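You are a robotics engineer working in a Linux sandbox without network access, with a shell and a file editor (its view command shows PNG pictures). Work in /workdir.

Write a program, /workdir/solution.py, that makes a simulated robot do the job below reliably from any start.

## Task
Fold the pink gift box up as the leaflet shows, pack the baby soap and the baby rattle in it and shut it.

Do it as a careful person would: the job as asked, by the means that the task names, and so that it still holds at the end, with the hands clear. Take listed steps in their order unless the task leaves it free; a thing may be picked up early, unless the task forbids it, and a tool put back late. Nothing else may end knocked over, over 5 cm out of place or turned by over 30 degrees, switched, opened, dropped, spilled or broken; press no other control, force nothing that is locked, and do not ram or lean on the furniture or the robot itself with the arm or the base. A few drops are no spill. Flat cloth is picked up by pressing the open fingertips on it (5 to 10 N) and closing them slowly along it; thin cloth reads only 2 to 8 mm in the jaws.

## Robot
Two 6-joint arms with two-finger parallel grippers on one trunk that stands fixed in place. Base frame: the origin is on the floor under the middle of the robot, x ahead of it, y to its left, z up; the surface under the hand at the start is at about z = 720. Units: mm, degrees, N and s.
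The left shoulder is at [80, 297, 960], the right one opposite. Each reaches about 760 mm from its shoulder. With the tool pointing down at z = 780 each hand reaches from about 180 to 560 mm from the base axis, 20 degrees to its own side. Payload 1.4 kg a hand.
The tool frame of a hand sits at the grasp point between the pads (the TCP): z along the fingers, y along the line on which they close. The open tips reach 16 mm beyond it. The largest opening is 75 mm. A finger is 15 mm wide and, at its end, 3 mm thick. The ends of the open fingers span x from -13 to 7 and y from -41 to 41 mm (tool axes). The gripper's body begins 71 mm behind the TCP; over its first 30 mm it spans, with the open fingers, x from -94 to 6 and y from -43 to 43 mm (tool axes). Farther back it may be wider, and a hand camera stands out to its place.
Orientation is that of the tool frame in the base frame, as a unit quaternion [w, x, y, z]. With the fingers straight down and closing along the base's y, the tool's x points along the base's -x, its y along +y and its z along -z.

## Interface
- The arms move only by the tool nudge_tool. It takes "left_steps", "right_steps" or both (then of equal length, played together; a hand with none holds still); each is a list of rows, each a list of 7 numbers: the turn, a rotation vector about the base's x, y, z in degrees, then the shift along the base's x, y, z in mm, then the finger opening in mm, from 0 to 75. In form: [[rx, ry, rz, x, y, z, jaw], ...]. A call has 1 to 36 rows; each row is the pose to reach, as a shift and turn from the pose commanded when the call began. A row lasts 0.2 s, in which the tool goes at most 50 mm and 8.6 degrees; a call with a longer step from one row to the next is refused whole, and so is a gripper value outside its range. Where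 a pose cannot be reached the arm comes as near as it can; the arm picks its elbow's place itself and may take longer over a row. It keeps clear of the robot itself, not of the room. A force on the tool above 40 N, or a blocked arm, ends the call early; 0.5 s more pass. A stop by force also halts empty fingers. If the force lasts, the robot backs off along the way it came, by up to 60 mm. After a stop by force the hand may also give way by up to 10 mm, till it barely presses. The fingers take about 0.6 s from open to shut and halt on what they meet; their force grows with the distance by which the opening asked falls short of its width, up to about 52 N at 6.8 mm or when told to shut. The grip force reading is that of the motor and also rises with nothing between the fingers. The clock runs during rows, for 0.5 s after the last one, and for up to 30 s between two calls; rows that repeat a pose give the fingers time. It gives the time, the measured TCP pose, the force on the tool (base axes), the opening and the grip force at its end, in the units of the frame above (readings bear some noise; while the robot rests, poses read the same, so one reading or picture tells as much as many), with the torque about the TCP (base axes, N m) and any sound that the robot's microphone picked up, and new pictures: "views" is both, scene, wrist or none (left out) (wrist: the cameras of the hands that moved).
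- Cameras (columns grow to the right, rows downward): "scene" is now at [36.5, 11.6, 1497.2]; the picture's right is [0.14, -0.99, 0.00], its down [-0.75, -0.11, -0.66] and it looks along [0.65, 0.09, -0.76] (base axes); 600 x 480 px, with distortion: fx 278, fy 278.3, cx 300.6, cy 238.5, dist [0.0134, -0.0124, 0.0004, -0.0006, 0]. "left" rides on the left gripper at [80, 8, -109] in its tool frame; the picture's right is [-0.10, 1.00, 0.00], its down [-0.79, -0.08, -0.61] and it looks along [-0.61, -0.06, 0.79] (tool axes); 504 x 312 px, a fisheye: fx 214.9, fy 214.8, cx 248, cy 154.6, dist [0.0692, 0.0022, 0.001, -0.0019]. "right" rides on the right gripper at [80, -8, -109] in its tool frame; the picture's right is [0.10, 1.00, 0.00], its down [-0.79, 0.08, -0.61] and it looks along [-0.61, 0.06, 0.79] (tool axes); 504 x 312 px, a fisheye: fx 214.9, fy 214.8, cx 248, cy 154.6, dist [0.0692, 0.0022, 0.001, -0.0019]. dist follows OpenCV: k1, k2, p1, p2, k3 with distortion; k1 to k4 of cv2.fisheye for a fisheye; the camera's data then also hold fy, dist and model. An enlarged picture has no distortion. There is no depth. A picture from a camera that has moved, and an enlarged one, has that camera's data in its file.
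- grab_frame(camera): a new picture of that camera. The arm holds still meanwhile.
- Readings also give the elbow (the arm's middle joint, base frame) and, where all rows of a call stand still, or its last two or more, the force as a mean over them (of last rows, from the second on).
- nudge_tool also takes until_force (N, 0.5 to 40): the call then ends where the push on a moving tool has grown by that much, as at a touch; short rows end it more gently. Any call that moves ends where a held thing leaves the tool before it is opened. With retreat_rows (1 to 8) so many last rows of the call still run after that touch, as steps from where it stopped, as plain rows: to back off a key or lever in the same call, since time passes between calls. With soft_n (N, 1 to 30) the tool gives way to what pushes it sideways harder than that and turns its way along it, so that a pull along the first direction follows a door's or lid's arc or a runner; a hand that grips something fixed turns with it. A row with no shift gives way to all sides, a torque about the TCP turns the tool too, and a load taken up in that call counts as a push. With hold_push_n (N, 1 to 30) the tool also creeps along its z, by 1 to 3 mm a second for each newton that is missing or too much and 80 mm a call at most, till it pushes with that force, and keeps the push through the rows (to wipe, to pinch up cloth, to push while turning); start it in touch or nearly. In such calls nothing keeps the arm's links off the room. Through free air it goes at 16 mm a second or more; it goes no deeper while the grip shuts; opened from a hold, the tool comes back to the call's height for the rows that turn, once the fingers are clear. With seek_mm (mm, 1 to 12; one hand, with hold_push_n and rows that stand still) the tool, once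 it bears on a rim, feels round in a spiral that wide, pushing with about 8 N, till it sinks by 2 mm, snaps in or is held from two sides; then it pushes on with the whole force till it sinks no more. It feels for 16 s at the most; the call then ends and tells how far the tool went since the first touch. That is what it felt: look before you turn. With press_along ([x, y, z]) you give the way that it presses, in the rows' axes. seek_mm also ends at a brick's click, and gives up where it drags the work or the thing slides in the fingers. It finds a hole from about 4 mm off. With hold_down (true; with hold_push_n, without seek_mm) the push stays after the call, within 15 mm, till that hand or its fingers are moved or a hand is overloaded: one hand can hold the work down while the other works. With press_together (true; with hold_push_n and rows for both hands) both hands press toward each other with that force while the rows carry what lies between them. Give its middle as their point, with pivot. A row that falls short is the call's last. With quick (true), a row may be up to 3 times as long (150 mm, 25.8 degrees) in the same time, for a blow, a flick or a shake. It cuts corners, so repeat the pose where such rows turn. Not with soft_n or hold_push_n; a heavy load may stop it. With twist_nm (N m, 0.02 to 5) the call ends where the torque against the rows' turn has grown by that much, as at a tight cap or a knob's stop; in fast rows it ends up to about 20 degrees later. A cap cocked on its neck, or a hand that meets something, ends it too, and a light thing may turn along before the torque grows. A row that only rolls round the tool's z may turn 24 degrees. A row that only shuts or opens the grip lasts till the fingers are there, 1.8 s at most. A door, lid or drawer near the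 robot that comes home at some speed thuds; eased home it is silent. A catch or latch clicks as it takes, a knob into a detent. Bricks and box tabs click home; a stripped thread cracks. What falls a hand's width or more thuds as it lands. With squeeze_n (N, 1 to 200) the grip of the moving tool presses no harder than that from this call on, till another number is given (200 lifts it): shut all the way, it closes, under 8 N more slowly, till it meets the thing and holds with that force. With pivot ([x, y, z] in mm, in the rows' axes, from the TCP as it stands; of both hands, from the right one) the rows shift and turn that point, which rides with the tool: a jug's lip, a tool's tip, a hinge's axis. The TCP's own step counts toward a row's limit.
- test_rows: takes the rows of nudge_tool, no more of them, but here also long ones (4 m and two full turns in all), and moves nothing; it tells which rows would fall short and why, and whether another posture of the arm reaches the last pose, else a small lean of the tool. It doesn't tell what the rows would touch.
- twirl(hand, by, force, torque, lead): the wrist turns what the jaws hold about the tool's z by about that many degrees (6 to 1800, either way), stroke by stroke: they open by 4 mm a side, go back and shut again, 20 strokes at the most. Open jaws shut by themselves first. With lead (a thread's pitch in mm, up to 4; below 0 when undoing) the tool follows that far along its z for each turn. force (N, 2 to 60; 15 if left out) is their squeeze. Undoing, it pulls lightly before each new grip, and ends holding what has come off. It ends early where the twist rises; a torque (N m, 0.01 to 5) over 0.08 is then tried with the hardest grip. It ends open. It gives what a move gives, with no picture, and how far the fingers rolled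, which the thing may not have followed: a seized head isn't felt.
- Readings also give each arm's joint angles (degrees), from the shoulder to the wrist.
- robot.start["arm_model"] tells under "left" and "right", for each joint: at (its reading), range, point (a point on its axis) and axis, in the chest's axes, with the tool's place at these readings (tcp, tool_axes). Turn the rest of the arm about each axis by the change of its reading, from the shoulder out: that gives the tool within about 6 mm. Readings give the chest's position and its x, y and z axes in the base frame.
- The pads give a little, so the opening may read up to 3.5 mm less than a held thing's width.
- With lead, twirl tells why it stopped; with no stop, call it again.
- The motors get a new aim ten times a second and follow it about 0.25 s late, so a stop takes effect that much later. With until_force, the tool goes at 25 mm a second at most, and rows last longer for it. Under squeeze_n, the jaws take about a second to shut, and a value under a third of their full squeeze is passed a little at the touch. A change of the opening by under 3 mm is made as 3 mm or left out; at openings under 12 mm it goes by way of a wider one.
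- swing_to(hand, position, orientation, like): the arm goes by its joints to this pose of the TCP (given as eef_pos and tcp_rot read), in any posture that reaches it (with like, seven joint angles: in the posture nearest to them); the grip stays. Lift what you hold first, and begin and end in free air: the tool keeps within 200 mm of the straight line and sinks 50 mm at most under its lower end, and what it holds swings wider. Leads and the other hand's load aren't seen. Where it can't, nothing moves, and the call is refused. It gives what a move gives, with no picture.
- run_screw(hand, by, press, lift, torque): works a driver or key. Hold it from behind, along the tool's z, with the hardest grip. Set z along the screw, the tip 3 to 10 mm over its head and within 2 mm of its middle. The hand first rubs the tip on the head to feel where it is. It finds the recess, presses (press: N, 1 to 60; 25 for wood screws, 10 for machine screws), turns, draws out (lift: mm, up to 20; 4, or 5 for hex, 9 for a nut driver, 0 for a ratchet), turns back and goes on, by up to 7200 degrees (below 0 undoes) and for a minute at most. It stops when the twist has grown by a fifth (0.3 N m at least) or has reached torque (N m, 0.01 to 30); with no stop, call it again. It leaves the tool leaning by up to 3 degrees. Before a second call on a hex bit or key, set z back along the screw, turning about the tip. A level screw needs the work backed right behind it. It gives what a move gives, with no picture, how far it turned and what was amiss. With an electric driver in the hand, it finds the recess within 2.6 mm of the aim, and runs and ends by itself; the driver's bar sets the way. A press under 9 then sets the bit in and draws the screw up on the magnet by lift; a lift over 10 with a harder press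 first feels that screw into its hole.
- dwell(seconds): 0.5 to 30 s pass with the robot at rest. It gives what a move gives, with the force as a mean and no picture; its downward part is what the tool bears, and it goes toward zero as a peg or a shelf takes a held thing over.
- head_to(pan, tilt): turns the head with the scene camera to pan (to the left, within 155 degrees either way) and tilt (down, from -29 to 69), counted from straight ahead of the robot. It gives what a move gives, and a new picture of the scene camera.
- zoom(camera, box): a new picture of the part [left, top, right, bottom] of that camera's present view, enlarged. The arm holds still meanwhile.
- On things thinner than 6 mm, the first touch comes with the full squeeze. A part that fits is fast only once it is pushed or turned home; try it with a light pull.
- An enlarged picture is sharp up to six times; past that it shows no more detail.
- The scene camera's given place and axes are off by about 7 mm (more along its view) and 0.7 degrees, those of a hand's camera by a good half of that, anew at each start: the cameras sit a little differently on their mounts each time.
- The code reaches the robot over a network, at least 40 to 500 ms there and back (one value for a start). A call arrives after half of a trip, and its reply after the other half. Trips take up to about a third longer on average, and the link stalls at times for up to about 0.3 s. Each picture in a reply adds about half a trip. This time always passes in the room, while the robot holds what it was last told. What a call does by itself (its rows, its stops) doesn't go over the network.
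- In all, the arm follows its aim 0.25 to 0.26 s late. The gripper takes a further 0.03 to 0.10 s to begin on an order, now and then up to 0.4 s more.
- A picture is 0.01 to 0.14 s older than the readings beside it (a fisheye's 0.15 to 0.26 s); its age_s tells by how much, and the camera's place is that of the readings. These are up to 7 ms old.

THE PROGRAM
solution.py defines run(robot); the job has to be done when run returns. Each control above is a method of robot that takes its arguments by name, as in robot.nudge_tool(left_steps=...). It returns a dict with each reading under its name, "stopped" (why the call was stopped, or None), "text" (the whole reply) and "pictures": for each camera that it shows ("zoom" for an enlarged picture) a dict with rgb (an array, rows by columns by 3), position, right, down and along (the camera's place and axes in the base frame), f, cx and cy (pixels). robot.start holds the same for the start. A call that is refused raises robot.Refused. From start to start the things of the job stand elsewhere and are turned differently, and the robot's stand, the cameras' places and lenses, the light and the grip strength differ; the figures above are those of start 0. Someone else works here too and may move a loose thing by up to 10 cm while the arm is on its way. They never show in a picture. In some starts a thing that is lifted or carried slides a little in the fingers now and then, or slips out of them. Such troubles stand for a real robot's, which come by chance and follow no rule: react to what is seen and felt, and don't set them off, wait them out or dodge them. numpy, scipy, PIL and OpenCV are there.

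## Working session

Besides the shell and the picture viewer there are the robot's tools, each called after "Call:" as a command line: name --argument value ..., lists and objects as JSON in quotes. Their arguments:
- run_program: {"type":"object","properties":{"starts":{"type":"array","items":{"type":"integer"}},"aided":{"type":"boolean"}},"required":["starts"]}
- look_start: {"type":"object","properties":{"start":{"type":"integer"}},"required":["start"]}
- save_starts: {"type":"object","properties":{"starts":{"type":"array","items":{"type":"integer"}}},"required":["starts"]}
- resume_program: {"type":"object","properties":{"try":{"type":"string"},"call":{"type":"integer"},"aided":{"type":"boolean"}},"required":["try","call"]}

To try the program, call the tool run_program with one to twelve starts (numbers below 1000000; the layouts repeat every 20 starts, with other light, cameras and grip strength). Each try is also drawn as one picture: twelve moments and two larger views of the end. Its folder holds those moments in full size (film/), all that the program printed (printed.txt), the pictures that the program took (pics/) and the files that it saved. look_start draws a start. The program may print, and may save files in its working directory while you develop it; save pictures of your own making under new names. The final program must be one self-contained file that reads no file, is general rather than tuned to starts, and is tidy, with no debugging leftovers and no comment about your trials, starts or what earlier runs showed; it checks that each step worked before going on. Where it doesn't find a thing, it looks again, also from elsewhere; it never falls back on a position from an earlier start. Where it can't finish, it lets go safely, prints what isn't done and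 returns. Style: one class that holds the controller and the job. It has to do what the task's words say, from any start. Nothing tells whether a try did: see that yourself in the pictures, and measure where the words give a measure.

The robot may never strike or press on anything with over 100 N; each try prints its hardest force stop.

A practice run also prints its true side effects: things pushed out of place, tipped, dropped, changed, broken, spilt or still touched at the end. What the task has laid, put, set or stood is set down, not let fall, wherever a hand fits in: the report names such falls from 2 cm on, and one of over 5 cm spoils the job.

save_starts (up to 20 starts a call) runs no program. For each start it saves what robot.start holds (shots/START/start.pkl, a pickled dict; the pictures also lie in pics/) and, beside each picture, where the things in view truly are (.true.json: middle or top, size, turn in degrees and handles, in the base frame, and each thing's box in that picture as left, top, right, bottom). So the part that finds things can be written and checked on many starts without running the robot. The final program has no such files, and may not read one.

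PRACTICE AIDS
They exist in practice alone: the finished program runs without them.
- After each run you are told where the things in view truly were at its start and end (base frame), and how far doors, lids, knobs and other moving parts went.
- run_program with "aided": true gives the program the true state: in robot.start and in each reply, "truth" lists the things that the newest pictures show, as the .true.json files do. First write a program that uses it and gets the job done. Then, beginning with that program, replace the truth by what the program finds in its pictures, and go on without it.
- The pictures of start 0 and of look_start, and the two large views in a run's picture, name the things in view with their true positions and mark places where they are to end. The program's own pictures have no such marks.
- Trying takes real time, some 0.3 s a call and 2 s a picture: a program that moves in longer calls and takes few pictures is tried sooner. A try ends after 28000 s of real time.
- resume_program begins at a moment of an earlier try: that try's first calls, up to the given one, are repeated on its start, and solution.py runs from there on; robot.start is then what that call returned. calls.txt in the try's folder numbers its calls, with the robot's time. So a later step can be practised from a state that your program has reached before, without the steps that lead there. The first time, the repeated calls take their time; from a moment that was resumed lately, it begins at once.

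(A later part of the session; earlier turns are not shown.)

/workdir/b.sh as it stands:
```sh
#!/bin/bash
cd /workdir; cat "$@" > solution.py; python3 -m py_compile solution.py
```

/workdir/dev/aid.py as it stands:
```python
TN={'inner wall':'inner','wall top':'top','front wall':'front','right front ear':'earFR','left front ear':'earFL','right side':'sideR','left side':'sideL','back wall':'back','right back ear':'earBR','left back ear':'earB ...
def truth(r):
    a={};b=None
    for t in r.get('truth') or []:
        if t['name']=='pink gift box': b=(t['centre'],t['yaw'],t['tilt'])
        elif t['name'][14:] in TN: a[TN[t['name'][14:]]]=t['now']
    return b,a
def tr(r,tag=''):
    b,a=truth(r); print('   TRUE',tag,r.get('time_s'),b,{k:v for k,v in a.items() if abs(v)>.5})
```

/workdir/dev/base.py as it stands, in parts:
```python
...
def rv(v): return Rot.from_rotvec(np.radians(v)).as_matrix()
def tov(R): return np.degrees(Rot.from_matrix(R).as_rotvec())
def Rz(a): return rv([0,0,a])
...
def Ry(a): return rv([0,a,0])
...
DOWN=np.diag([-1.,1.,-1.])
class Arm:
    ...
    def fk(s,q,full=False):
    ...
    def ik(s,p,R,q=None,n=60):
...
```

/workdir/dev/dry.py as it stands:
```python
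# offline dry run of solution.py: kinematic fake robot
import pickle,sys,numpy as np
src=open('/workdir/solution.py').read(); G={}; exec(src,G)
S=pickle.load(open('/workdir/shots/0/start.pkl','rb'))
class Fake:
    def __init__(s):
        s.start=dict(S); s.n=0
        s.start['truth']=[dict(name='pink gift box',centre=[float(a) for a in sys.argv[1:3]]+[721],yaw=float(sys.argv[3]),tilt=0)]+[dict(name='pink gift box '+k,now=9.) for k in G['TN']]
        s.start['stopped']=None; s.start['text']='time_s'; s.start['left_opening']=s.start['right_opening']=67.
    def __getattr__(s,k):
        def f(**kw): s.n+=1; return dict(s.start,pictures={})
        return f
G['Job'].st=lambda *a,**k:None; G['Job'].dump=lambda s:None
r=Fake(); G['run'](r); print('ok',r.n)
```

View /workdir/pics/m.png

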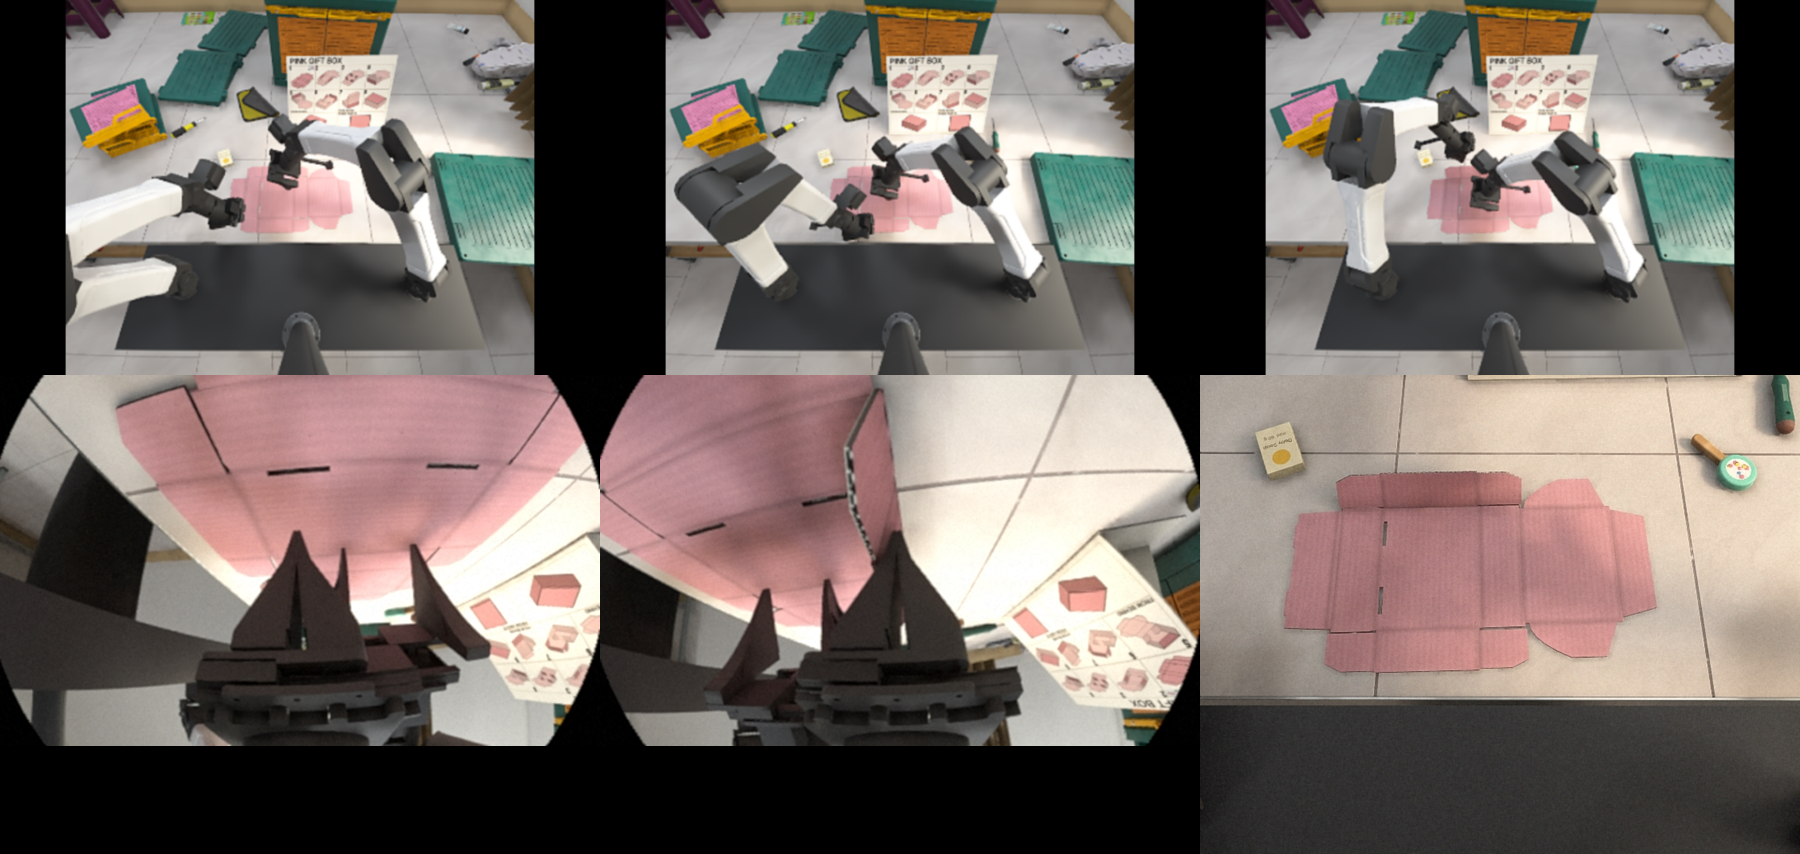

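```bash
cd /workdir
cat > dev/ctl3.py <<'E'
import copy
STIFF=np.array([80,80,80,10,10,10.])
BAND=np.array([.4,1.45,1.1,1.,.9,.55])
UP=np.array([0,0,1.]); TIP=np.array([0,0,16.]); Z3=np.zeros(3)
def sind(a): return np.sin(np.radians(a))
def cosd(a): return np.cos(np.radians(a))
def unit(v): v=np.asarray(v,float); return v/np.linalg.norm(v)
class Way:
    def __init__(s,p,R,j,F=Z3,at=TIP): s.p=np.array(p,float); s.R=R; s.j=j; s.F=np.array(F,float); s.at=np.array(at,float)
    def but(s,dp=Z3,**k):
        w=copy.copy(s); w.p=s.p+dp
        for a,b in k.items(): setattr(w,a,b if a=='j' else np.array(b,float))
        return w
class Hand:
    def __init__(s,name,start):
        s.name=name; s.arm=Arm(start['arm_model'][name]); s.qc=s.arm.at.copy(); s.q=s.qc.copy()
        s.off=np.zeros(6); s.ff=np.zeros(6); s.way=Way(*s.true(s.q),75.)
    def sag(s,q):
        p,R,P,A=s.arm.fk(q,True)
        return (np.cross(p-R@[44,0,90]-P,[0,0,-1])*A).sum(1)*[0,.5/400,0,.8/100,0,0]
    def true(s,q): return s.arm.fk(q+s.off+s.sag(q))
    def solve(s,p,R,q):
        d=s.off+s.sag(q); qt,e=s.arm.ik(p,R,q+d)
        if e>1: raise RuntimeError(f'unreachable {s.name} {p} {qt} {e}')
        return qt-s.off-s.sag(qt-d)
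class Ctl3:
    def __init__(s,robot):
        s.robot=robot; s.r=robot.start; s.pics=[]; s.log=[]
        s.H={h:Hand(h,robot.start if 'arm_model' in robot.start else START) for h in('left','right')}
    def read(s,h): return np.array(s.r[h+'_joint angles'])[[0,1,3,4,5,6]]
    def pose(s,h): return s.H[h].true(s.read(h))
    def line(s,h,ways,v=25,w=6):
        H=s.H[h]; q=H.q; a=H.way; out=[]
        for b in ways:
            d=tov(b.R@a.R.T); n=int(max(1,np.ceil(np.linalg.norm(b.p-a.p)/v),np.ceil(np.linalg.norm(d)/w),np.ceil(np.linalg.norm(b.F-a.F)/3)))
            for k in np.arange(1,n+1)/n:
                c=Way(a.p+(b.p-a.p)*k,rv(d*k)@a.R,b.j,a.F+(b.F-a.F)*k,a.at+(b.at-a.at)*k); q=H.solve(c.p,c.R,q); out.append((q,c))
            a=b
        return out
    def joints(s,h,b):
        H=s.H[h]; q=H.solve(b.p,b.R,H.q); n=int(np.ceil(max(1,abs(q-H.q).max()/5)))
        return [(H.q+(q-H.q)*i/n,b) for i in range(1,n+1)]
    def play(s,paths,**kw):
        C={}
        for h,v in paths.items():
            H=s.H[h]; C[h]=[]
            for q,c in v:
                p,R,P,A=H.arm.fk(q,True); dq=np.degrees(np.cross(A,p+R@c.at-P)@c.F/1000/STIFF)
                H.ff=np.clip(H.ff+(q-H.q)*12,-BAND,BAND); H.q=q; H.way=c; C[h].append((q+H.ff+dq,c.j))
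        n=max(map(len,C.values())); hs=list(C); seq=[]; last={h:s.H[h].qc for h in hs}
        for k in range(n):
            cur={h:C[h][min(k,len(C[h])-1)] for h in hs}; m=1
            for h in hs:
                (a,A),(b,B)=s.H[h].arm.fk(last[h]),s.H[h].arm.fk(cur[h][0])
                m=max(m,int(np.ceil(max(np.linalg.norm(a-b)/45,np.linalg.norm(tov(A@B.T))/7.8))))
            seq+=[{h:(last[h]+(cur[h][0]-last[h])*i/m,cur[h][1]) for h in hs} for i in range(1,m+1)]
            last={h:cur[h][0] for h in hs}
        for k in range(0,len(seq),36):
            a={}
            for h in hs:
                H=s.H[h]; p0,R0=H.arm.fk(H.qc); a[h+'_steps']=[]
                for row in seq[k:k+36]:
                    H.qc,j=row[h]; p,R=H.arm.fk(H.qc)
                    a[h+'_steps'].append([*map(float,tov(R@R0.T)),*map(float,p-p0),float(np.clip(j,0,75))])
            s.r=s.robot.nudge_tool(**a,**kw)
            s.log.append((copy.deepcopy({h:(H.q,H.qc) for h,H in s.H.items()}),{a:b for a,b in s.r.items() if a not in('pictures',)}))
            odd=[l for l in s.r['text'].split('\n') if not l.startswith(('time_s','left_','right_','chest','head','left joints','right joints'))]
            if s.r['stopped'] or odd: print('STOP',s.r['stopped'],odd)
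            if 'out of reach' in s.r['text'] or s.r['stopped']: raise RuntimeError('short')
        return s.r
    def go(s,h,ways,v=6,w=4,**kw): return s.play({h:s.line(h,ways,v,w)},**kw)
    def fly(s,h,b): return s.play({h:s.joints(h,b)})
    def keep(s,r,tag=''):
        for k,c in r['pictures'].items():
            s.pics.append(dict(c,cam=k,tag=tag,state={a:b for a,b in s.r.items() if a not in('pictures','text','arm_model')},truth=r.get('truth')))
        return r
    def grab(s,cam,tag=''): return s.keep(s.robot.grab_frame(camera=cam),tag)
    def zoom(s,cam,box,tag=''): return s.keep(s.robot.zoom(camera=cam,box=[int(b) for b in box]),tag or cam)
    def dump(s): pickle.dump(s.log,open('log.pkl','wb')); pickle.dump(s.pics,open('pics.pkl','wb'))
E
cat > dev/prim.py <<'E'
OFF={'left':np.array([-0.07,-1.38,1.19,-1.22,0.04,0.15]),'right':np.array([1.23,-1.0,1.2,-2.15,2.56,0])}
class Job(Ctl3):
    def __init__(s,robot):
        super().__init__(robot); s.ang={}
        for h,H in s.H.items(): H.off=OFF[h]; H.way=Way(*H.true(H.q),75.)
        s.see()
    def sync(s):
        for h,H in s.H.items():
            w=s.park(h); H.q=H.solve(w.p,w.R,H.arm.at); H.qc=H.q.copy(); H.way=w; p,R=H.arm.fk(H.q); x=Rot.from_matrix(R).as_quat()
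            s.r=s.robot.swing_to(hand=h,position=p.tolist(),orientation=[x[3],*x[:3]])
        s.r=s.robot.grab_frame(camera='scene')|{k:v for k,v in s.r.items() if k not in('truth','pictures')}; s.see()
    def see(s):
        b,a=truth(s.r)
        if b: s.Rb,s.tb=Rz(b[1]),np.array([b[0][0],b[0][1],720.]); s.box=b
        s.ang.update(a)
    def W(s,*p): return s.Rb@np.array(p if len(p)==3 else p[0],float)+s.tb
    def st(s,tag,h=None):
        old=dict(s.ang); s.see(); o=''
        if h:
            p,R=s.pose(h); j=s.r[h+'_opening']; o=f"{(p+R@[0,j/2+.6,16]-s.tb)@s.Rb} {(p+R@[0,-j/2-.6,16]-s.tb)@s.Rb} j {j} {s.r[h+'_finger_force']} F {np.round(s.r[h+'_ft_force']).astype(int)}"
        print(tag,len(s.log),o,np.array(s.box[0][:2],int),int(s.box[1]),s.box[2] or '',' '.join(f'{k}={v}' for k,v in s.ang.items() if abs(v-old.get(k,0))>.25))
    def park(s,h): return Way([300,380 if h=='left' else -380,930],DOWN,75)
    def span(s,A,B,f,j=None,N=0,M=0,pitch=0):
        """tips at A (anchor) and B, box frame; N presses at A, M at B"""
        A,B=s.W(A),s.W(B); w=np.linalg.norm(A-B); y=f*(A-B)/w; z=unit(-UP+y*y[2]); R=np.array([np.cross(y,z),y,z]).T@Ry(-pitch)
        return Way((A+B)/2-R@TIP,R,w-1.2 if j is None else j,-UP*(N+M),[0,f*w/2*(N-M)/max(N+M,1e-6),16])
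    def drag(s,h,at,goal,yaw,R,N=15):
        P=s.W(*at,19); R=s.Rb@R; R0=s.Rb; w=Way(P,R,75)
        s.fly(h,w.but(UP*55)); s.go(h,[w.but(UP*10)],v=15); s.go(h,[w,w.but(F=-UP*N)],v=3)
        Rg=Rz(yaw); Pg=Rg@[*at,19]+[*goal,720]; d=unit(Pg-P); e=Way(Pg+d*5,Rg@R0.T@R,75,d*8-UP*N)
        s.go(h,[w.but(F=e.F),e,e,e.but(F=Z3)],w=3); s.go(h,[e.but(UP*60,F=Z3)],v=15); s.st('dragged')
    def fold(s,h,c,u,L,f,names,end=165,N=22,amax=52):
        c=np.array([*c,0.]); U=np.array([*u,0.]); P=lambda a,z:c+U*a+UP*z
        def row(a,phi,w,dz=0,**k):
            A=P(-a,3+3*max(0,sind(phi))+dz); return s.span(A,A+w*(U*cosd(phi)+UP*sind(phi)),f,**k)
        face=lambda a,phi,t:a*cosd(phi)+L*cosd(t-phi)+1.5*sind(t-phi)-1.5*sind(phi)
        s.fly(h,row(20,-2.2,76.2,75))
        for stage in range(6):
            t0=sum(s.ang[n] for n in names); e=face(0,0,t0); a=min(amax,76.2-e-4); w=a+e
            s.go(h,[row(a,-2.2,76.2,10)],v=20); s.go(h,[row(a,-2.2,76.2),row(a,-2.2,76.2,N=N-5,M=5)],v=3)
            if a>42:
                top=35; rows=[]
                for k in np.linspace(0,1,9):
                    t=t0+(90+top-t0)*k; rows.append(row(a,top*k,face(a,top*k,t),N=N-4,M=4*k))
                r=a*sind(top)+1; s.go(h,rows,squeeze_n=30); s.st('flat',h); back=[]
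                for t in np.linspace(90+top,end,7)[1:]:
                    B=np.array([r*cosd(t)+1.5*sind(t)+a,r*sind(t)-1.5*cosd(t)-2.5]); phi=np.degrees(np.arctan2(B[1],B[0]))
                    back.append(row(a,phi,np.linalg.norm(B),N=15,M=-cosd(t)*(.4*t+9)*.006/r*1000))
                s.go(h,back+[back[-1]]*2); s.st(('over',end),h); s.grab(h)
                s.go(h,back[::-1]+rows[::-1][:6]+[row(a,12,76.2,N=8),row(a,12,76.2)]); s.go(h,[row(a,12,76.2,20),row(a,0,76.2,80)],v=15); s.st('rest',h)
                return
            top=20 if t0<4 else 35
            s.go(h,[row(a,-2.2,w,j=w-4,N=N-5,M=5)]*2+[row(a,-2.2,w,j=w-12,N=N-5,M=5)]*2,squeeze_n=9 if t0<4 else 6); s.st('sq',h)
            j=s.r[h+'_opening']; a=j+1.2-e; phi=-2.2; hh=L*sind(t0+2)
            while True:
                j0=j; phi=min(top,phi+(22.2 if t0<4 else 12.4))
                d=np.degrees(np.arcsin(min(1,(hh+a*sind(phi))/L))); w=min(j+1.2,face(a,phi,phi+d))
                s.go(h,[row(a,phi,w-(3 if d>40 else 0),j=w-12,N=N)]); s.st(('  phi',round(phi)),h); j=s.r[h+'_opening']
                if phi>=top and (d<38 or j>j0-2 or j<a*cosd(phi)+3): break
            s.go(h,[row(a,phi,j+1.2,j=w-12,N=10),row(a,phi,76.2,N=6),row(a,phi,76.2,N=6),row(a,phi,76.2),row(a,phi,76.2,8)],w=6); s.st('open',h)
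    def ear(s,h,sx,sy,f,end=140,r=33,N=18):
        c=np.array([86.5*sx,63.4*sy,0]); P=lambda x,y,z:c+[x*sx,y*sy,z]
        def row(t,dz=0,clear=0,**k):
            n=np.array([cosd(t),sind(t)]); d=np.array([-sind(t),cosd(t)]); B=d*r+n*(1.5+clear)+[0,5.4]
            return s.span(P(-61,14,6.5+dz),P(*B,14+dz),f,pitch=30,**k)
        s.fly(h,row(0,75,8)); s.go(h,[row(0,10,8)],v=15); s.go(h,[row(0,0,8),row(0,0,8,N=N)],v=3); s.st('land',h)
        for ts in ((0,15,30,45),(60,75,90),(105,120,130,end)):
            s.go(h,[row(t,N=N) for t in ts],squeeze_n=20); s.st(ts[-1],h)
        s.grab(h)
        s.go(h,[row(t,N=N) for t in (120,100,80,60,45)]+[row(45),row(45,10)]); s.go(h,[row(45,80)],v=15); s.st('rest',h)
def run(robot):
    s=Job(robot)
    try: job(s,robot)
    finally: s.dump()
E
cat > dev/e7.py <<'E'
def job(s,robot):
    s.keep(robot.head_to(pan=0,tilt=62)); s.fly('right',s.park('right'))
    s.drag('left',(0,0),(375,90),180,Rz(180)@DOWN)
    for sx,name in ((1,'sideR'),(-1,'sideL')): s.fold('left',(86.5*sx,-20),(sx,0),53.3,sx,[name])
    s.fly('left',s.park('left')); s.zoom('scene',[170,170,430,378]); s.st('end')
E
./b.sh dev/base.py dev/ctl3.py dev/aid.py dev/prim.py dev/e7.py; sed -i "s/now=9.)/now=float(sys.argv[4]))/" dev/dry.py; for a in 0 25 66; do python3 dev/dry.py 376 90 180 $a 2>&1 | tail -1; done
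```

```text
ok 71
ok 95
ok 25
```

```bash
cd /workdir; ls -la; ls dev
```

```text
total 56
drwxr-xr-x  8 agent agent  4096 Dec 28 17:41 .
drwxr-xr-x 22 root  root   4096 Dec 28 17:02 ..
drwxr-xr-x  2 agent agent  4096 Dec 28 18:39 __pycache__
-rwxr-xr-x  1 agent agent    83 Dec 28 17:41 b.sh
drwxr-xr-x  2 agent agent  4096 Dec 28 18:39 dev
drwxr-xr-x  2 agent agent  4096 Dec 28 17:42 pics
drwxr-xr-x 19 agent agent  4096 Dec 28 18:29 runs
drwxr-xr-x 22 agent agent  4096 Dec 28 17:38 shots
-rw-r--r--  1 agent agent 14901 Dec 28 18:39 solution.py
drwxr-xr-x  3 agent agent  4096 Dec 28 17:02 start0
aid.py
base.py
cal.pkl
ctl.py
ctl3.py
dry.py
e1.py
e2.py
e3.py
e4.py
e5.py
e6.py
e7.py
fit0.py
model.py
mont.py
prim.py
t1.py
t2.py
t3.py
t4.py
t5.py
t6.py
t7.py
t8.py
t9.py
tips.py
```

```bash
cd /workdir; cat solution.py
```

```text
import numpy as np, cv2, time, pickle
from scipy.spatial.transform import Rotation as Rot
np.set_printoptions(precision=1, suppress=True, linewidth=160)
def rv(v): return Rot.from_rotvec(np.radians(v)).as_matrix()
def tov(R): return np.degrees(Rot.from_matrix(R).as_rotvec())
def Rz(a): return rv([0,0,a])
def Rx(a): return rv([a,0,0])
def Ry(a): return rv([0,a,0])
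def quat(q): return Rot.from_quat([q[1],q[2],q[3],q[0]]).as_matrix()
DOWN=np.diag([-1.,1.,-1.])
class Arm:
    def __init__(s,m,chest=(0,0,960)):
        k=[0,1,3,4,5,6]
        s.at=np.array(m['at'])[k]; s.rng=np.array(m['range'])[k]
        s.pt=np.array(m['point'])[k]+chest; s.ax=np.array(m['axis'])[k]; s.ax/=np.linalg.norm(s.ax,axis=1)[:,None]
        s.tcp=np.array(m['tcp'])+chest
        U,_,V=np.linalg.svd(np.array(m['tool_axes']).T); s.R0=U@V
    def fk(s,q,full=False):
        R=np.eye(3); t=np.zeros(3); P=[];A=[]
        for i in range(6):
            P.append(R@s.pt[i]+t);A.append(R@s.ax[i])
            Ri=cv2.Rodrigues(s.ax[i]*np.radians(q[i]-s.at[i]))[0]
            t=R@(s.pt[i]-Ri@s.pt[i])+t; R=R@Ri
        p=R@s.tcp+t
        if full: return p,R@s.R0,np.array(P),np.array(A)
        return p,R@s.R0
    def ik(s,p,R,q=None,n=60):
        q=np.array(s.at if q is None else q,float)
        for _ in range(n):
            pp,RR,P,A=s.fk(q,True)
            e=np.r_[p-pp,200*cv2.Rodrigues(R@RR.T)[0].ravel()]
            if np.linalg.norm(e)<0.05: break
            J=np.r_[np.cross(A,pp-P).T,200*A.T]
            d=np.degrees(np.linalg.solve(J.T@J+50*np.eye(6),J.T@e))
            q=np.clip(q+d*min(1,25/max(abs(d).max(),1e-9)),s.rng[:,0],s.rng[:,1])
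        return q,np.linalg.norm(e)
def project(c,P):
    d=np.asarray(P,float)-c['position']
    x,y,z=d@c['right'],d@c['down'],d@c['along']
    return proj_cam(c,np.stack([x,y,z],-1))
def proj_cam(c,X):
    x,y,z=X[...,0],X[...,1],X[...,2]
    if c.get('model')=='fisheye':
        r=np.hypot(x,y)+1e-9; t=np.arctan2(r,z); k=c['dist']; t2=t*t
        s=t*(1+t2*(k[0]+t2*(k[1]+t2*(k[2]+t2*k[3]))))/r; u,v=x*s,y*s
    else:
        u,v=x/z,y/z
        if 'dist' in c:
            k=c['dist']; r2=u*u+v*v; g=1+r2*(k[0]+r2*(k[1]+r2*k[4]))
            u,v=u*g+2*k[2]*u*v+k[3]*(r2+2*u*u),v*g+k[2]*(r2+2*v*v)+2*k[3]*u*v
    return np.stack([c['cx']+c['f']*u,c['cy']+c.get('fy',c['f'])*v],-1)
class Ctl:
    def __init__(s,robot):
        s.robot=robot; s.r=robot.start
        s.cmd={h:s.pose(h) for h in ('left','right')}
        s.jaw={h:75. for h in s.cmd}
        s.pics=[]
    def pose(s,h): return np.array(s.r[h+'_eef_pos'],float),quat(s.r[h+'_tcp_rot'])
    def show(s,tag,h):
        p,R=s.pose(h); c=s.cmd[h]
        print(tag,h,'t',s.r['time_s'],'p',p,'dp',p-c[0],'dR',tov(R@c[1].T),'F',s.r[h+'_ft_force'],'jaw',s.r[h+'_opening'],'q',s.r[h+'_joint angles'],s.r['stopped'] or '')
    def play(s,paths,**kw):
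        n=max(len(v) for v in paths.values())
        for k in range(0,n,36):
            a={}
            for h,v in paths.items():
                v=v+[v[-1]]*(n-len(v)); p0,R0=s.cmd[h]
                a[h+'_steps']=[[*map(float,tov(R@R0.T)),*map(float,p-p0),float(j)] for p,R,j in v[k:k+36]]
                p,R,j=v[k:k+36][-1]; s.cmd[h]=(p,R); s.jaw[h]=j
            s.r=s.robot.nudge_tool(**a,**kw)
            if s.r['stopped']:
                print('STOP',s.r['stopped']); break
        return s.r
    def line(s,h,way,v=30,w=7):
        p0,R0=s.cmd[h]; j0=s.jaw[h]; out=[]
        for p,R,j in way:
            p=p0 if p is None else np.array(p,float); R=R0 if R is None else R; j=j0 if j is None else j
            d=tov(R@R0.T); n=int(max(1,np.ceil(np.linalg.norm(p-p0)/v),np.ceil(np.linalg.norm(d)/w)))
            out+=[(p0+(p-p0)*i/n,rv(d*i/n)@R0,j) for i in range(1,n+1)]
            p0,R0,j0=p,R,j
        return out
    def go(s,h,p=None,R=None,j=None,v=30,w=7,**kw): return s.play({h:s.line(h,[(p,R,j)],v,w)},**kw)
    def keep(s,r,tag=''):
        for k,c in r['pictures'].items():
            s.pics.append(dict(c,cam=k,tag=tag,state={a:b for a,b in s.r.items() if a not in('pictures','text','arm_model')},truth=r.get('truth'),cmd=dict(s.cmd)))
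        return r
    def grab(s,cam,tag=''): return s.keep(s.robot.grab_frame(camera=cam),tag)
    def zoom(s,cam,box,tag=''): return s.keep(s.robot.zoom(camera=cam,box=[int(b) for b in box]),tag or cam)
    def dump(s): pickle.dump(s.pics,open('pics.pkl','wb'))
import copy
STIFF=np.array([80,80,80,10,10,10.])
BAND=np.array([.4,1.45,1.1,1.,.9,.55])
UP=np.array([0,0,1.]); TIP=np.array([0,0,16.]); Z3=np.zeros(3)
def sind(a): return np.sin(np.radians(a))
def cosd(a): return np.cos(np.radians(a))
def unit(v): v=np.asarray(v,float); return v/np.linalg.norm(v)
class Way:
    def __init__(s,p,R,j,F=Z3,at=TIP): s.p=np.array(p,float); s.R=R; s.j=j; s.F=np.array(F,float); s.at=np.array(at,float)
    def but(s,dp=Z3,**k):
        w=copy.copy(s); w.p=s.p+dp
        for a,b in k.items(): setattr(w,a,b if a=='j' else np.array(b,float))
        return w
class Hand:
    def __init__(s,name,start):
        s.name=name; s.arm=Arm(start['arm_model'][name]); s.qc=s.arm.at.copy(); s.q=s.qc.copy()
        s.off=np.zeros(6); s.ff=np.zeros(6); s.way=Way(*s.true(s.q),75.)
    def sag(s,q):
        p,R,P,A=s.arm.fk(q,True)
        return (np.cross(p-R@[44,0,90]-P,[0,0,-1])*A).sum(1)*[0,.5/400,0,.8/100,0,0]
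    def true(s,q): return s.arm.fk(q+s.off+s.sag(q))
    def solve(s,p,R,q):
        d=s.off+s.sag(q); qt,e=s.arm.ik(p,R,q+d)
        if e>1: raise RuntimeError(f'unreachable {s.name} {p} {qt} {e}')
        return qt-s.off-s.sag(qt-d)
class Ctl3:
    def __init__(s,robot):
        s.robot=robot; s.r=robot.start; s.pics=[]; s.log=[]
        s.H={h:Hand(h,robot.start if 'arm_model' in robot.start else START) for h in('left','right')}
    def read(s,h): return np.array(s.r[h+'_joint angles'])[[0,1,3,4,5,6]]
    def pose(s,h): return s.H[h].true(s.read(h))
    def line(s,h,ways,v=25,w=6):
        H=s.H[h]; q=H.q; a=H.way; out=[]
        for b in ways:
            d=tov(b.R@a.R.T); n=int(max(1,np.ceil(np.linalg.norm(b.p-a.p)/v),np.ceil(np.linalg.norm(d)/w),np.ceil(np.linalg.norm(b.F-a.F)/3)))
            for k in np.arange(1,n+1)/n:
                c=Way(a.p+(b.p-a.p)*k,rv(d*k)@a.R,b.j,a.F+(b.F-a.F)*k,a.at+(b.at-a.at)*k); q=H.solve(c.p,c.R,q); out.append((q,c))
            a=b
        return out
    def joints(s,h,b):
        H=s.H[h]; q=H.solve(b.p,b.R,H.q); n=int(np.ceil(max(1,abs(q-H.q).max()/5)))
        return [(H.q+(q-H.q)*i/n,b) for i in range(1,n+1)]
    def play(s,paths,**kw):
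        C={}
        for h,v in paths.items():
            H=s.H[h]; C[h]=[]
            for q,c in v:
                p,R,P,A=H.arm.fk(q,True); dq=np.degrees(np.cross(A,p+R@c.at-P)@c.F/1000/STIFF)
                H.ff=np.clip(H.ff+(q-H.q)*12,-BAND,BAND); H.q=q; H.way=c; C[h].append((q+H.ff+dq,c.j))
        n=max(map(len,C.values())); hs=list(C); seq=[]; last={h:s.H[h].qc for h in hs}
        for k in range(n):
            cur={h:C[h][min(k,len(C[h])-1)] for h in hs}; m=1
            for h in hs:
                (a,A),(b,B)=s.H[h].arm.fk(last[h]),s.H[h].arm.fk(cur[h][0])
                m=max(m,int(np.ceil(max(np.linalg.norm(a-b)/45,np.linalg.norm(tov(A@B.T))/7.8))))
            seq+=[{h:(last[h]+(cur[h][0]-last[h])*i/m,cur[h][1]) for h in hs} for i in range(1,m+1)]
            last={h:cur[h][0] for h in hs}
        for k in range(0,len(seq),36):
            a={}
            for h in hs:
                H=s.H[h]; p0,R0=H.arm.fk(H.qc); a[h+'_steps']=[]
                for row in seq[k:k+36]:
                    H.qc,j=row[h]; p,R=H.arm.fk(H.qc)
                    a[h+'_steps'].append([*map(float,tov(R@R0.T)),*map(float,p-p0),float(np.clip(j,0,75))])
            s.r=s.robot.nudge_tool(**a,**kw)
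            s.log.append((copy.deepcopy({h:(H.q,H.qc) for h,H in s.H.items()}),{a:b for a,b in s.r.items() if a not in('pictures',)}))
            odd=[l for l in s.r['text'].split('\n') if not l.startswith(('time_s','left_','right_','chest','head','left joints','right joints'))]
            if s.r['stopped'] or odd: print('STOP',s.r['stopped'],odd)
            if 'out of reach' in s.r['text'] or s.r['stopped']: raise RuntimeError('short')
        return s.r
    def go(s,h,ways,v=6,w=4,**kw): return s.play({h:s.line(h,ways,v,w)},**kw)
    def fly(s,h,b): return s.play({h:s.joints(h,b)})
    def keep(s,r,tag=''):
        for k,c in r['pictures'].items():
            s.pics.append(dict(c,cam=k,tag=tag,state={a:b for a,b in s.r.items() if a not in('pictures','text','arm_model')},truth=r.get('truth')))
        return r
    def grab(s,cam,tag=''): return s.keep(s.robot.grab_frame(camera=cam),tag)
    def zoom(s,cam,box,tag=''): return s.keep(s.robot.zoom(camera=cam,box=[int(b) for b in box]),tag or cam)
    def dump(s): pickle.dump(s.log,open('log.pkl','wb')); pickle.dump(s.pics,open('pics.pkl','wb'))
TN={'inner wall':'inner','wall top':'top','front wall':'front','right front ear':'earFR','left front ear':'earFL','right side':'sideR','left side':'sideL','back wall':'back','right back ear':'earBR','left back ear':'earBL','lid':'lid','right lid wing':'wingR','left lid wing':'wingL','lid flap':'flap'}
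def truth(r):
    a={};b=None
    for t in r.get('truth') or []:
        if t['name']=='pink gift box': b=(t['centre'],t['yaw'],t['tilt'])
        elif t['name'][14:] in TN: a[TN[t['name'][14:]]]=t['now']
    return b,a
def tr(r,tag=''):
    b,a=truth(r); print('   TRUE',tag,r.get('time_s'),b,{k:v for k,v in a.items() if abs(v)>.5})
OFF={'left':np.array([-0.07,-1.38,1.19,-1.22,0.04,0.15]),'right':np.array([1.23,-1.0,1.2,-2.15,2.56,0])}
class Job(Ctl3):
    def __init__(s,robot):
        super().__init__(robot); s.ang={}
        for h,H in s.H.items(): H.off=OFF[h]; H.way=Way(*H.true(H.q),75.)
        s.see()
    def sync(s):
        for h,H in s.H.items():
            w=s.park(h); H.q=H.solve(w.p,w.R,H.arm.at); H.qc=H.q.copy(); H.way=w; p,R=H.arm.fk(H.q); x=Rot.from_matrix(R).as_quat()
            s.r=s.robot.swing_to(hand=h,position=p.tolist(),orientation=[x[3],*x[:3]])
        s.r=s.robot.grab_frame(camera='scene')|{k:v for k,v in s.r.items() if k not in('truth','pictures')}; s.see()
    def see(s):
        b,a=truth(s.r)
        if b: s.Rb,s.tb=Rz(b[1]),np.array([b[0][0],b[0][1],720.]); s.box=b
        s.ang.update(a)
    def W(s,*p): return s.Rb@np.array(p if len(p)==3 else p[0],float)+s.tb
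    def st(s,tag,h=None):
        old=dict(s.ang); s.see(); o=''
        if h:
            p,R=s.pose(h); j=s.r[h+'_opening']; o=f"{(p+R@[0,j/2+.6,16]-s.tb)@s.Rb} {(p+R@[0,-j/2-.6,16]-s.tb)@s.Rb} j {j} {s.r[h+'_finger_force']} F {np.round(s.r[h+'_ft_force']).astype(int)}"
        print(tag,len(s.log),o,np.array(s.box[0][:2],int),int(s.box[1]),s.box[2] or '',' '.join(f'{k}={v}' for k,v in s.ang.items() if abs(v-old.get(k,0))>.25))
    def park(s,h): return Way([300,380 if h=='left' else -380,930],DOWN,75)
    def span(s,A,B,f,j=None,N=0,M=0,pitch=0):
        """tips at A (anchor) and B, box frame; N presses at A, M at B"""
        A,B=s.W(A),s.W(B); w=np.linalg.norm(A-B); y=f*(A-B)/w; z=unit(-UP+y*y[2]); R=np.array([np.cross(y,z),y,z]).T@Ry(-pitch)
        return Way((A+B)/2-R@TIP,R,w-1.2 if j is None else j,-UP*(N+M),[0,f*w/2*(N-M)/max(N+M,1e-6),16])
    def drag(s,h,at,goal,yaw,R,N=15):
        P=s.W(*at,19); R=s.Rb@R; R0=s.Rb; w=Way(P,R,75)
        s.fly(h,w.but(UP*55)); s.go(h,[w.but(UP*10)],v=15); s.go(h,[w,w.but(F=-UP*N)],v=3)
        Rg=Rz(yaw); Pg=Rg@[*at,19]+[*goal,720]; d=unit(Pg-P); e=Way(Pg+d*5,Rg@R0.T@R,75,d*8-UP*N)
        s.go(h,[w.but(F=e.F),e,e,e.but(F=Z3)],w=3); s.go(h,[e.but(UP*60,F=Z3)],v=15); s.st('dragged')
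    def fold(s,h,c,u,L,f,names,end=165,N=22,amax=52):
        c=np.array([*c,0.]); U=np.array([*u,0.]); P=lambda a,z:c+U*a+UP*z
        def row(a,phi,w,dz=0,**k):
            A=P(-a,3+3*max(0,sind(phi))+dz); return s.span(A,A+w*(U*cosd(phi)+UP*sind(phi)),f,**k)
        face=lambda a,phi,t:a*cosd(phi)+L*cosd(t-phi)+1.5*sind(t-phi)-1.5*sind(phi)
        s.fly(h,row(20,-2.2,76.2,75))
        for stage in range(6):
            t0=sum(s.ang[n] for n in names); e=face(0,0,t0); a=min(amax,76.2-e-4); w=a+e
            s.go(h,[row(a,-2.2,76.2,10)],v=20); s.go(h,[row(a,-2.2,76.2),row(a,-2.2,76.2,N=N-5,M=5)],v=3)
            if a>42:
                top=35; rows=[]
                for k in np.linspace(0,1,9):
                    t=t0+(90+top-t0)*k; rows.append(row(a,top*k,face(a,top*k,t),N=N-4,M=4*k))
                r=a*sind(top)+1; s.go(h,rows,squeeze_n=30); s.st('flat',h); back=[]
                for t in np.linspace(90+top,end,7)[1:]:
                    B=np.array([r*cosd(t)+1.5*sind(t)+a,r*sind(t)-1.5*cosd(t)-2.5]); phi=np.degrees(np.arctan2(B[1],B[0]))
                    back.append(row(a,phi,np.linalg.norm(B),N=15,M=-cosd(t)*(.4*t+9)*.006/r*1000))
                s.go(h,back+[back[-1]]*2); s.st(('over',end),h); s.grab(h)
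                s.go(h,back[::-1]+rows[::-1][:6]+[row(a,12,76.2,N=8),row(a,12,76.2)]); s.go(h,[row(a,12,76.2,20),row(a,0,76.2,80)],v=15); s.st('rest',h)
                return
            top=20 if t0<4 else 35
            s.go(h,[row(a,-2.2,w,j=w-4,N=N-5,M=5)]*2+[row(a,-2.2,w,j=w-12,N=N-5,M=5)]*2,squeeze_n=9 if t0<4 else 6); s.st('sq',h)
            j=s.r[h+'_opening']; a=j+1.2-e; phi=-2.2; hh=L*sind(t0+2)
            while True:
                j0=j; phi=min(top,phi+(22.2 if t0<4 else 12.4))
                d=np.degrees(np.arcsin(min(1,(hh+a*sind(phi))/L))); w=min(j+1.2,face(a,phi,phi+d))
                s.go(h,[row(a,phi,w-(3 if d>40 else 0),j=w-12,N=N)]); s.st(('  phi',round(phi)),h); j=s.r[h+'_opening']
                if phi>=top and (d<38 or j>j0-2 or j<a*cosd(phi)+3): break
            s.go(h,[row(a,phi,j+1.2,j=w-12,N=10),row(a,phi,76.2,N=6),row(a,phi,76.2,N=6),row(a,phi,76.2),row(a,phi,76.2,8)],w=6); s.st('open',h)
    def ear(s,h,sx,sy,f,end=140,r=33,N=18):
        c=np.array([86.5*sx,63.4*sy,0]); P=lambda x,y,z:c+[x*sx,y*sy,z]
        def row(t,dz=0,clear=0,**k):
            n=np.array([cosd(t),sind(t)]); d=np.array([-sind(t),cosd(t)]); B=d*r+n*(1.5+clear)+[0,5.4]
            return s.span(P(-61,14,6.5+dz),P(*B,14+dz),f,pitch=30,**k)
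        s.fly(h,row(0,75,8)); s.go(h,[row(0,10,8)],v=15); s.go(h,[row(0,0,8),row(0,0,8,N=N)],v=3); s.st('land',h)
        for ts in ((0,15,30,45),(60,75,90),(105,120,130,end)):
            s.go(h,[row(t,N=N) for t in ts],squeeze_n=20); s.st(ts[-1],h)
        s.grab(h)
        s.go(h,[row(t,N=N) for t in (120,100,80,60,45)]+[row(45),row(45,10)]); s.go(h,[row(45,80)],v=15); s.st('rest',h)
def run(robot):
    s=Job(robot)
    try: job(s,robot)
    finally: s.dump()
def job(s,robot):
    s.keep(robot.head_to(pan=0,tilt=62)); s.fly('right',s.park('right'))
    s.drag('left',(0,0),(375,90),180,Rz(180)@DOWN)
    for sx,name in ((1,'sideR'),(-1,'sideL')): s.fold('left',(86.5*sx,-20),(sx,0),53.3,sx,[name])
    s.fly('left',s.park('left')); s.zoom('scene',[170,170,430,378]); s.st('end')
```

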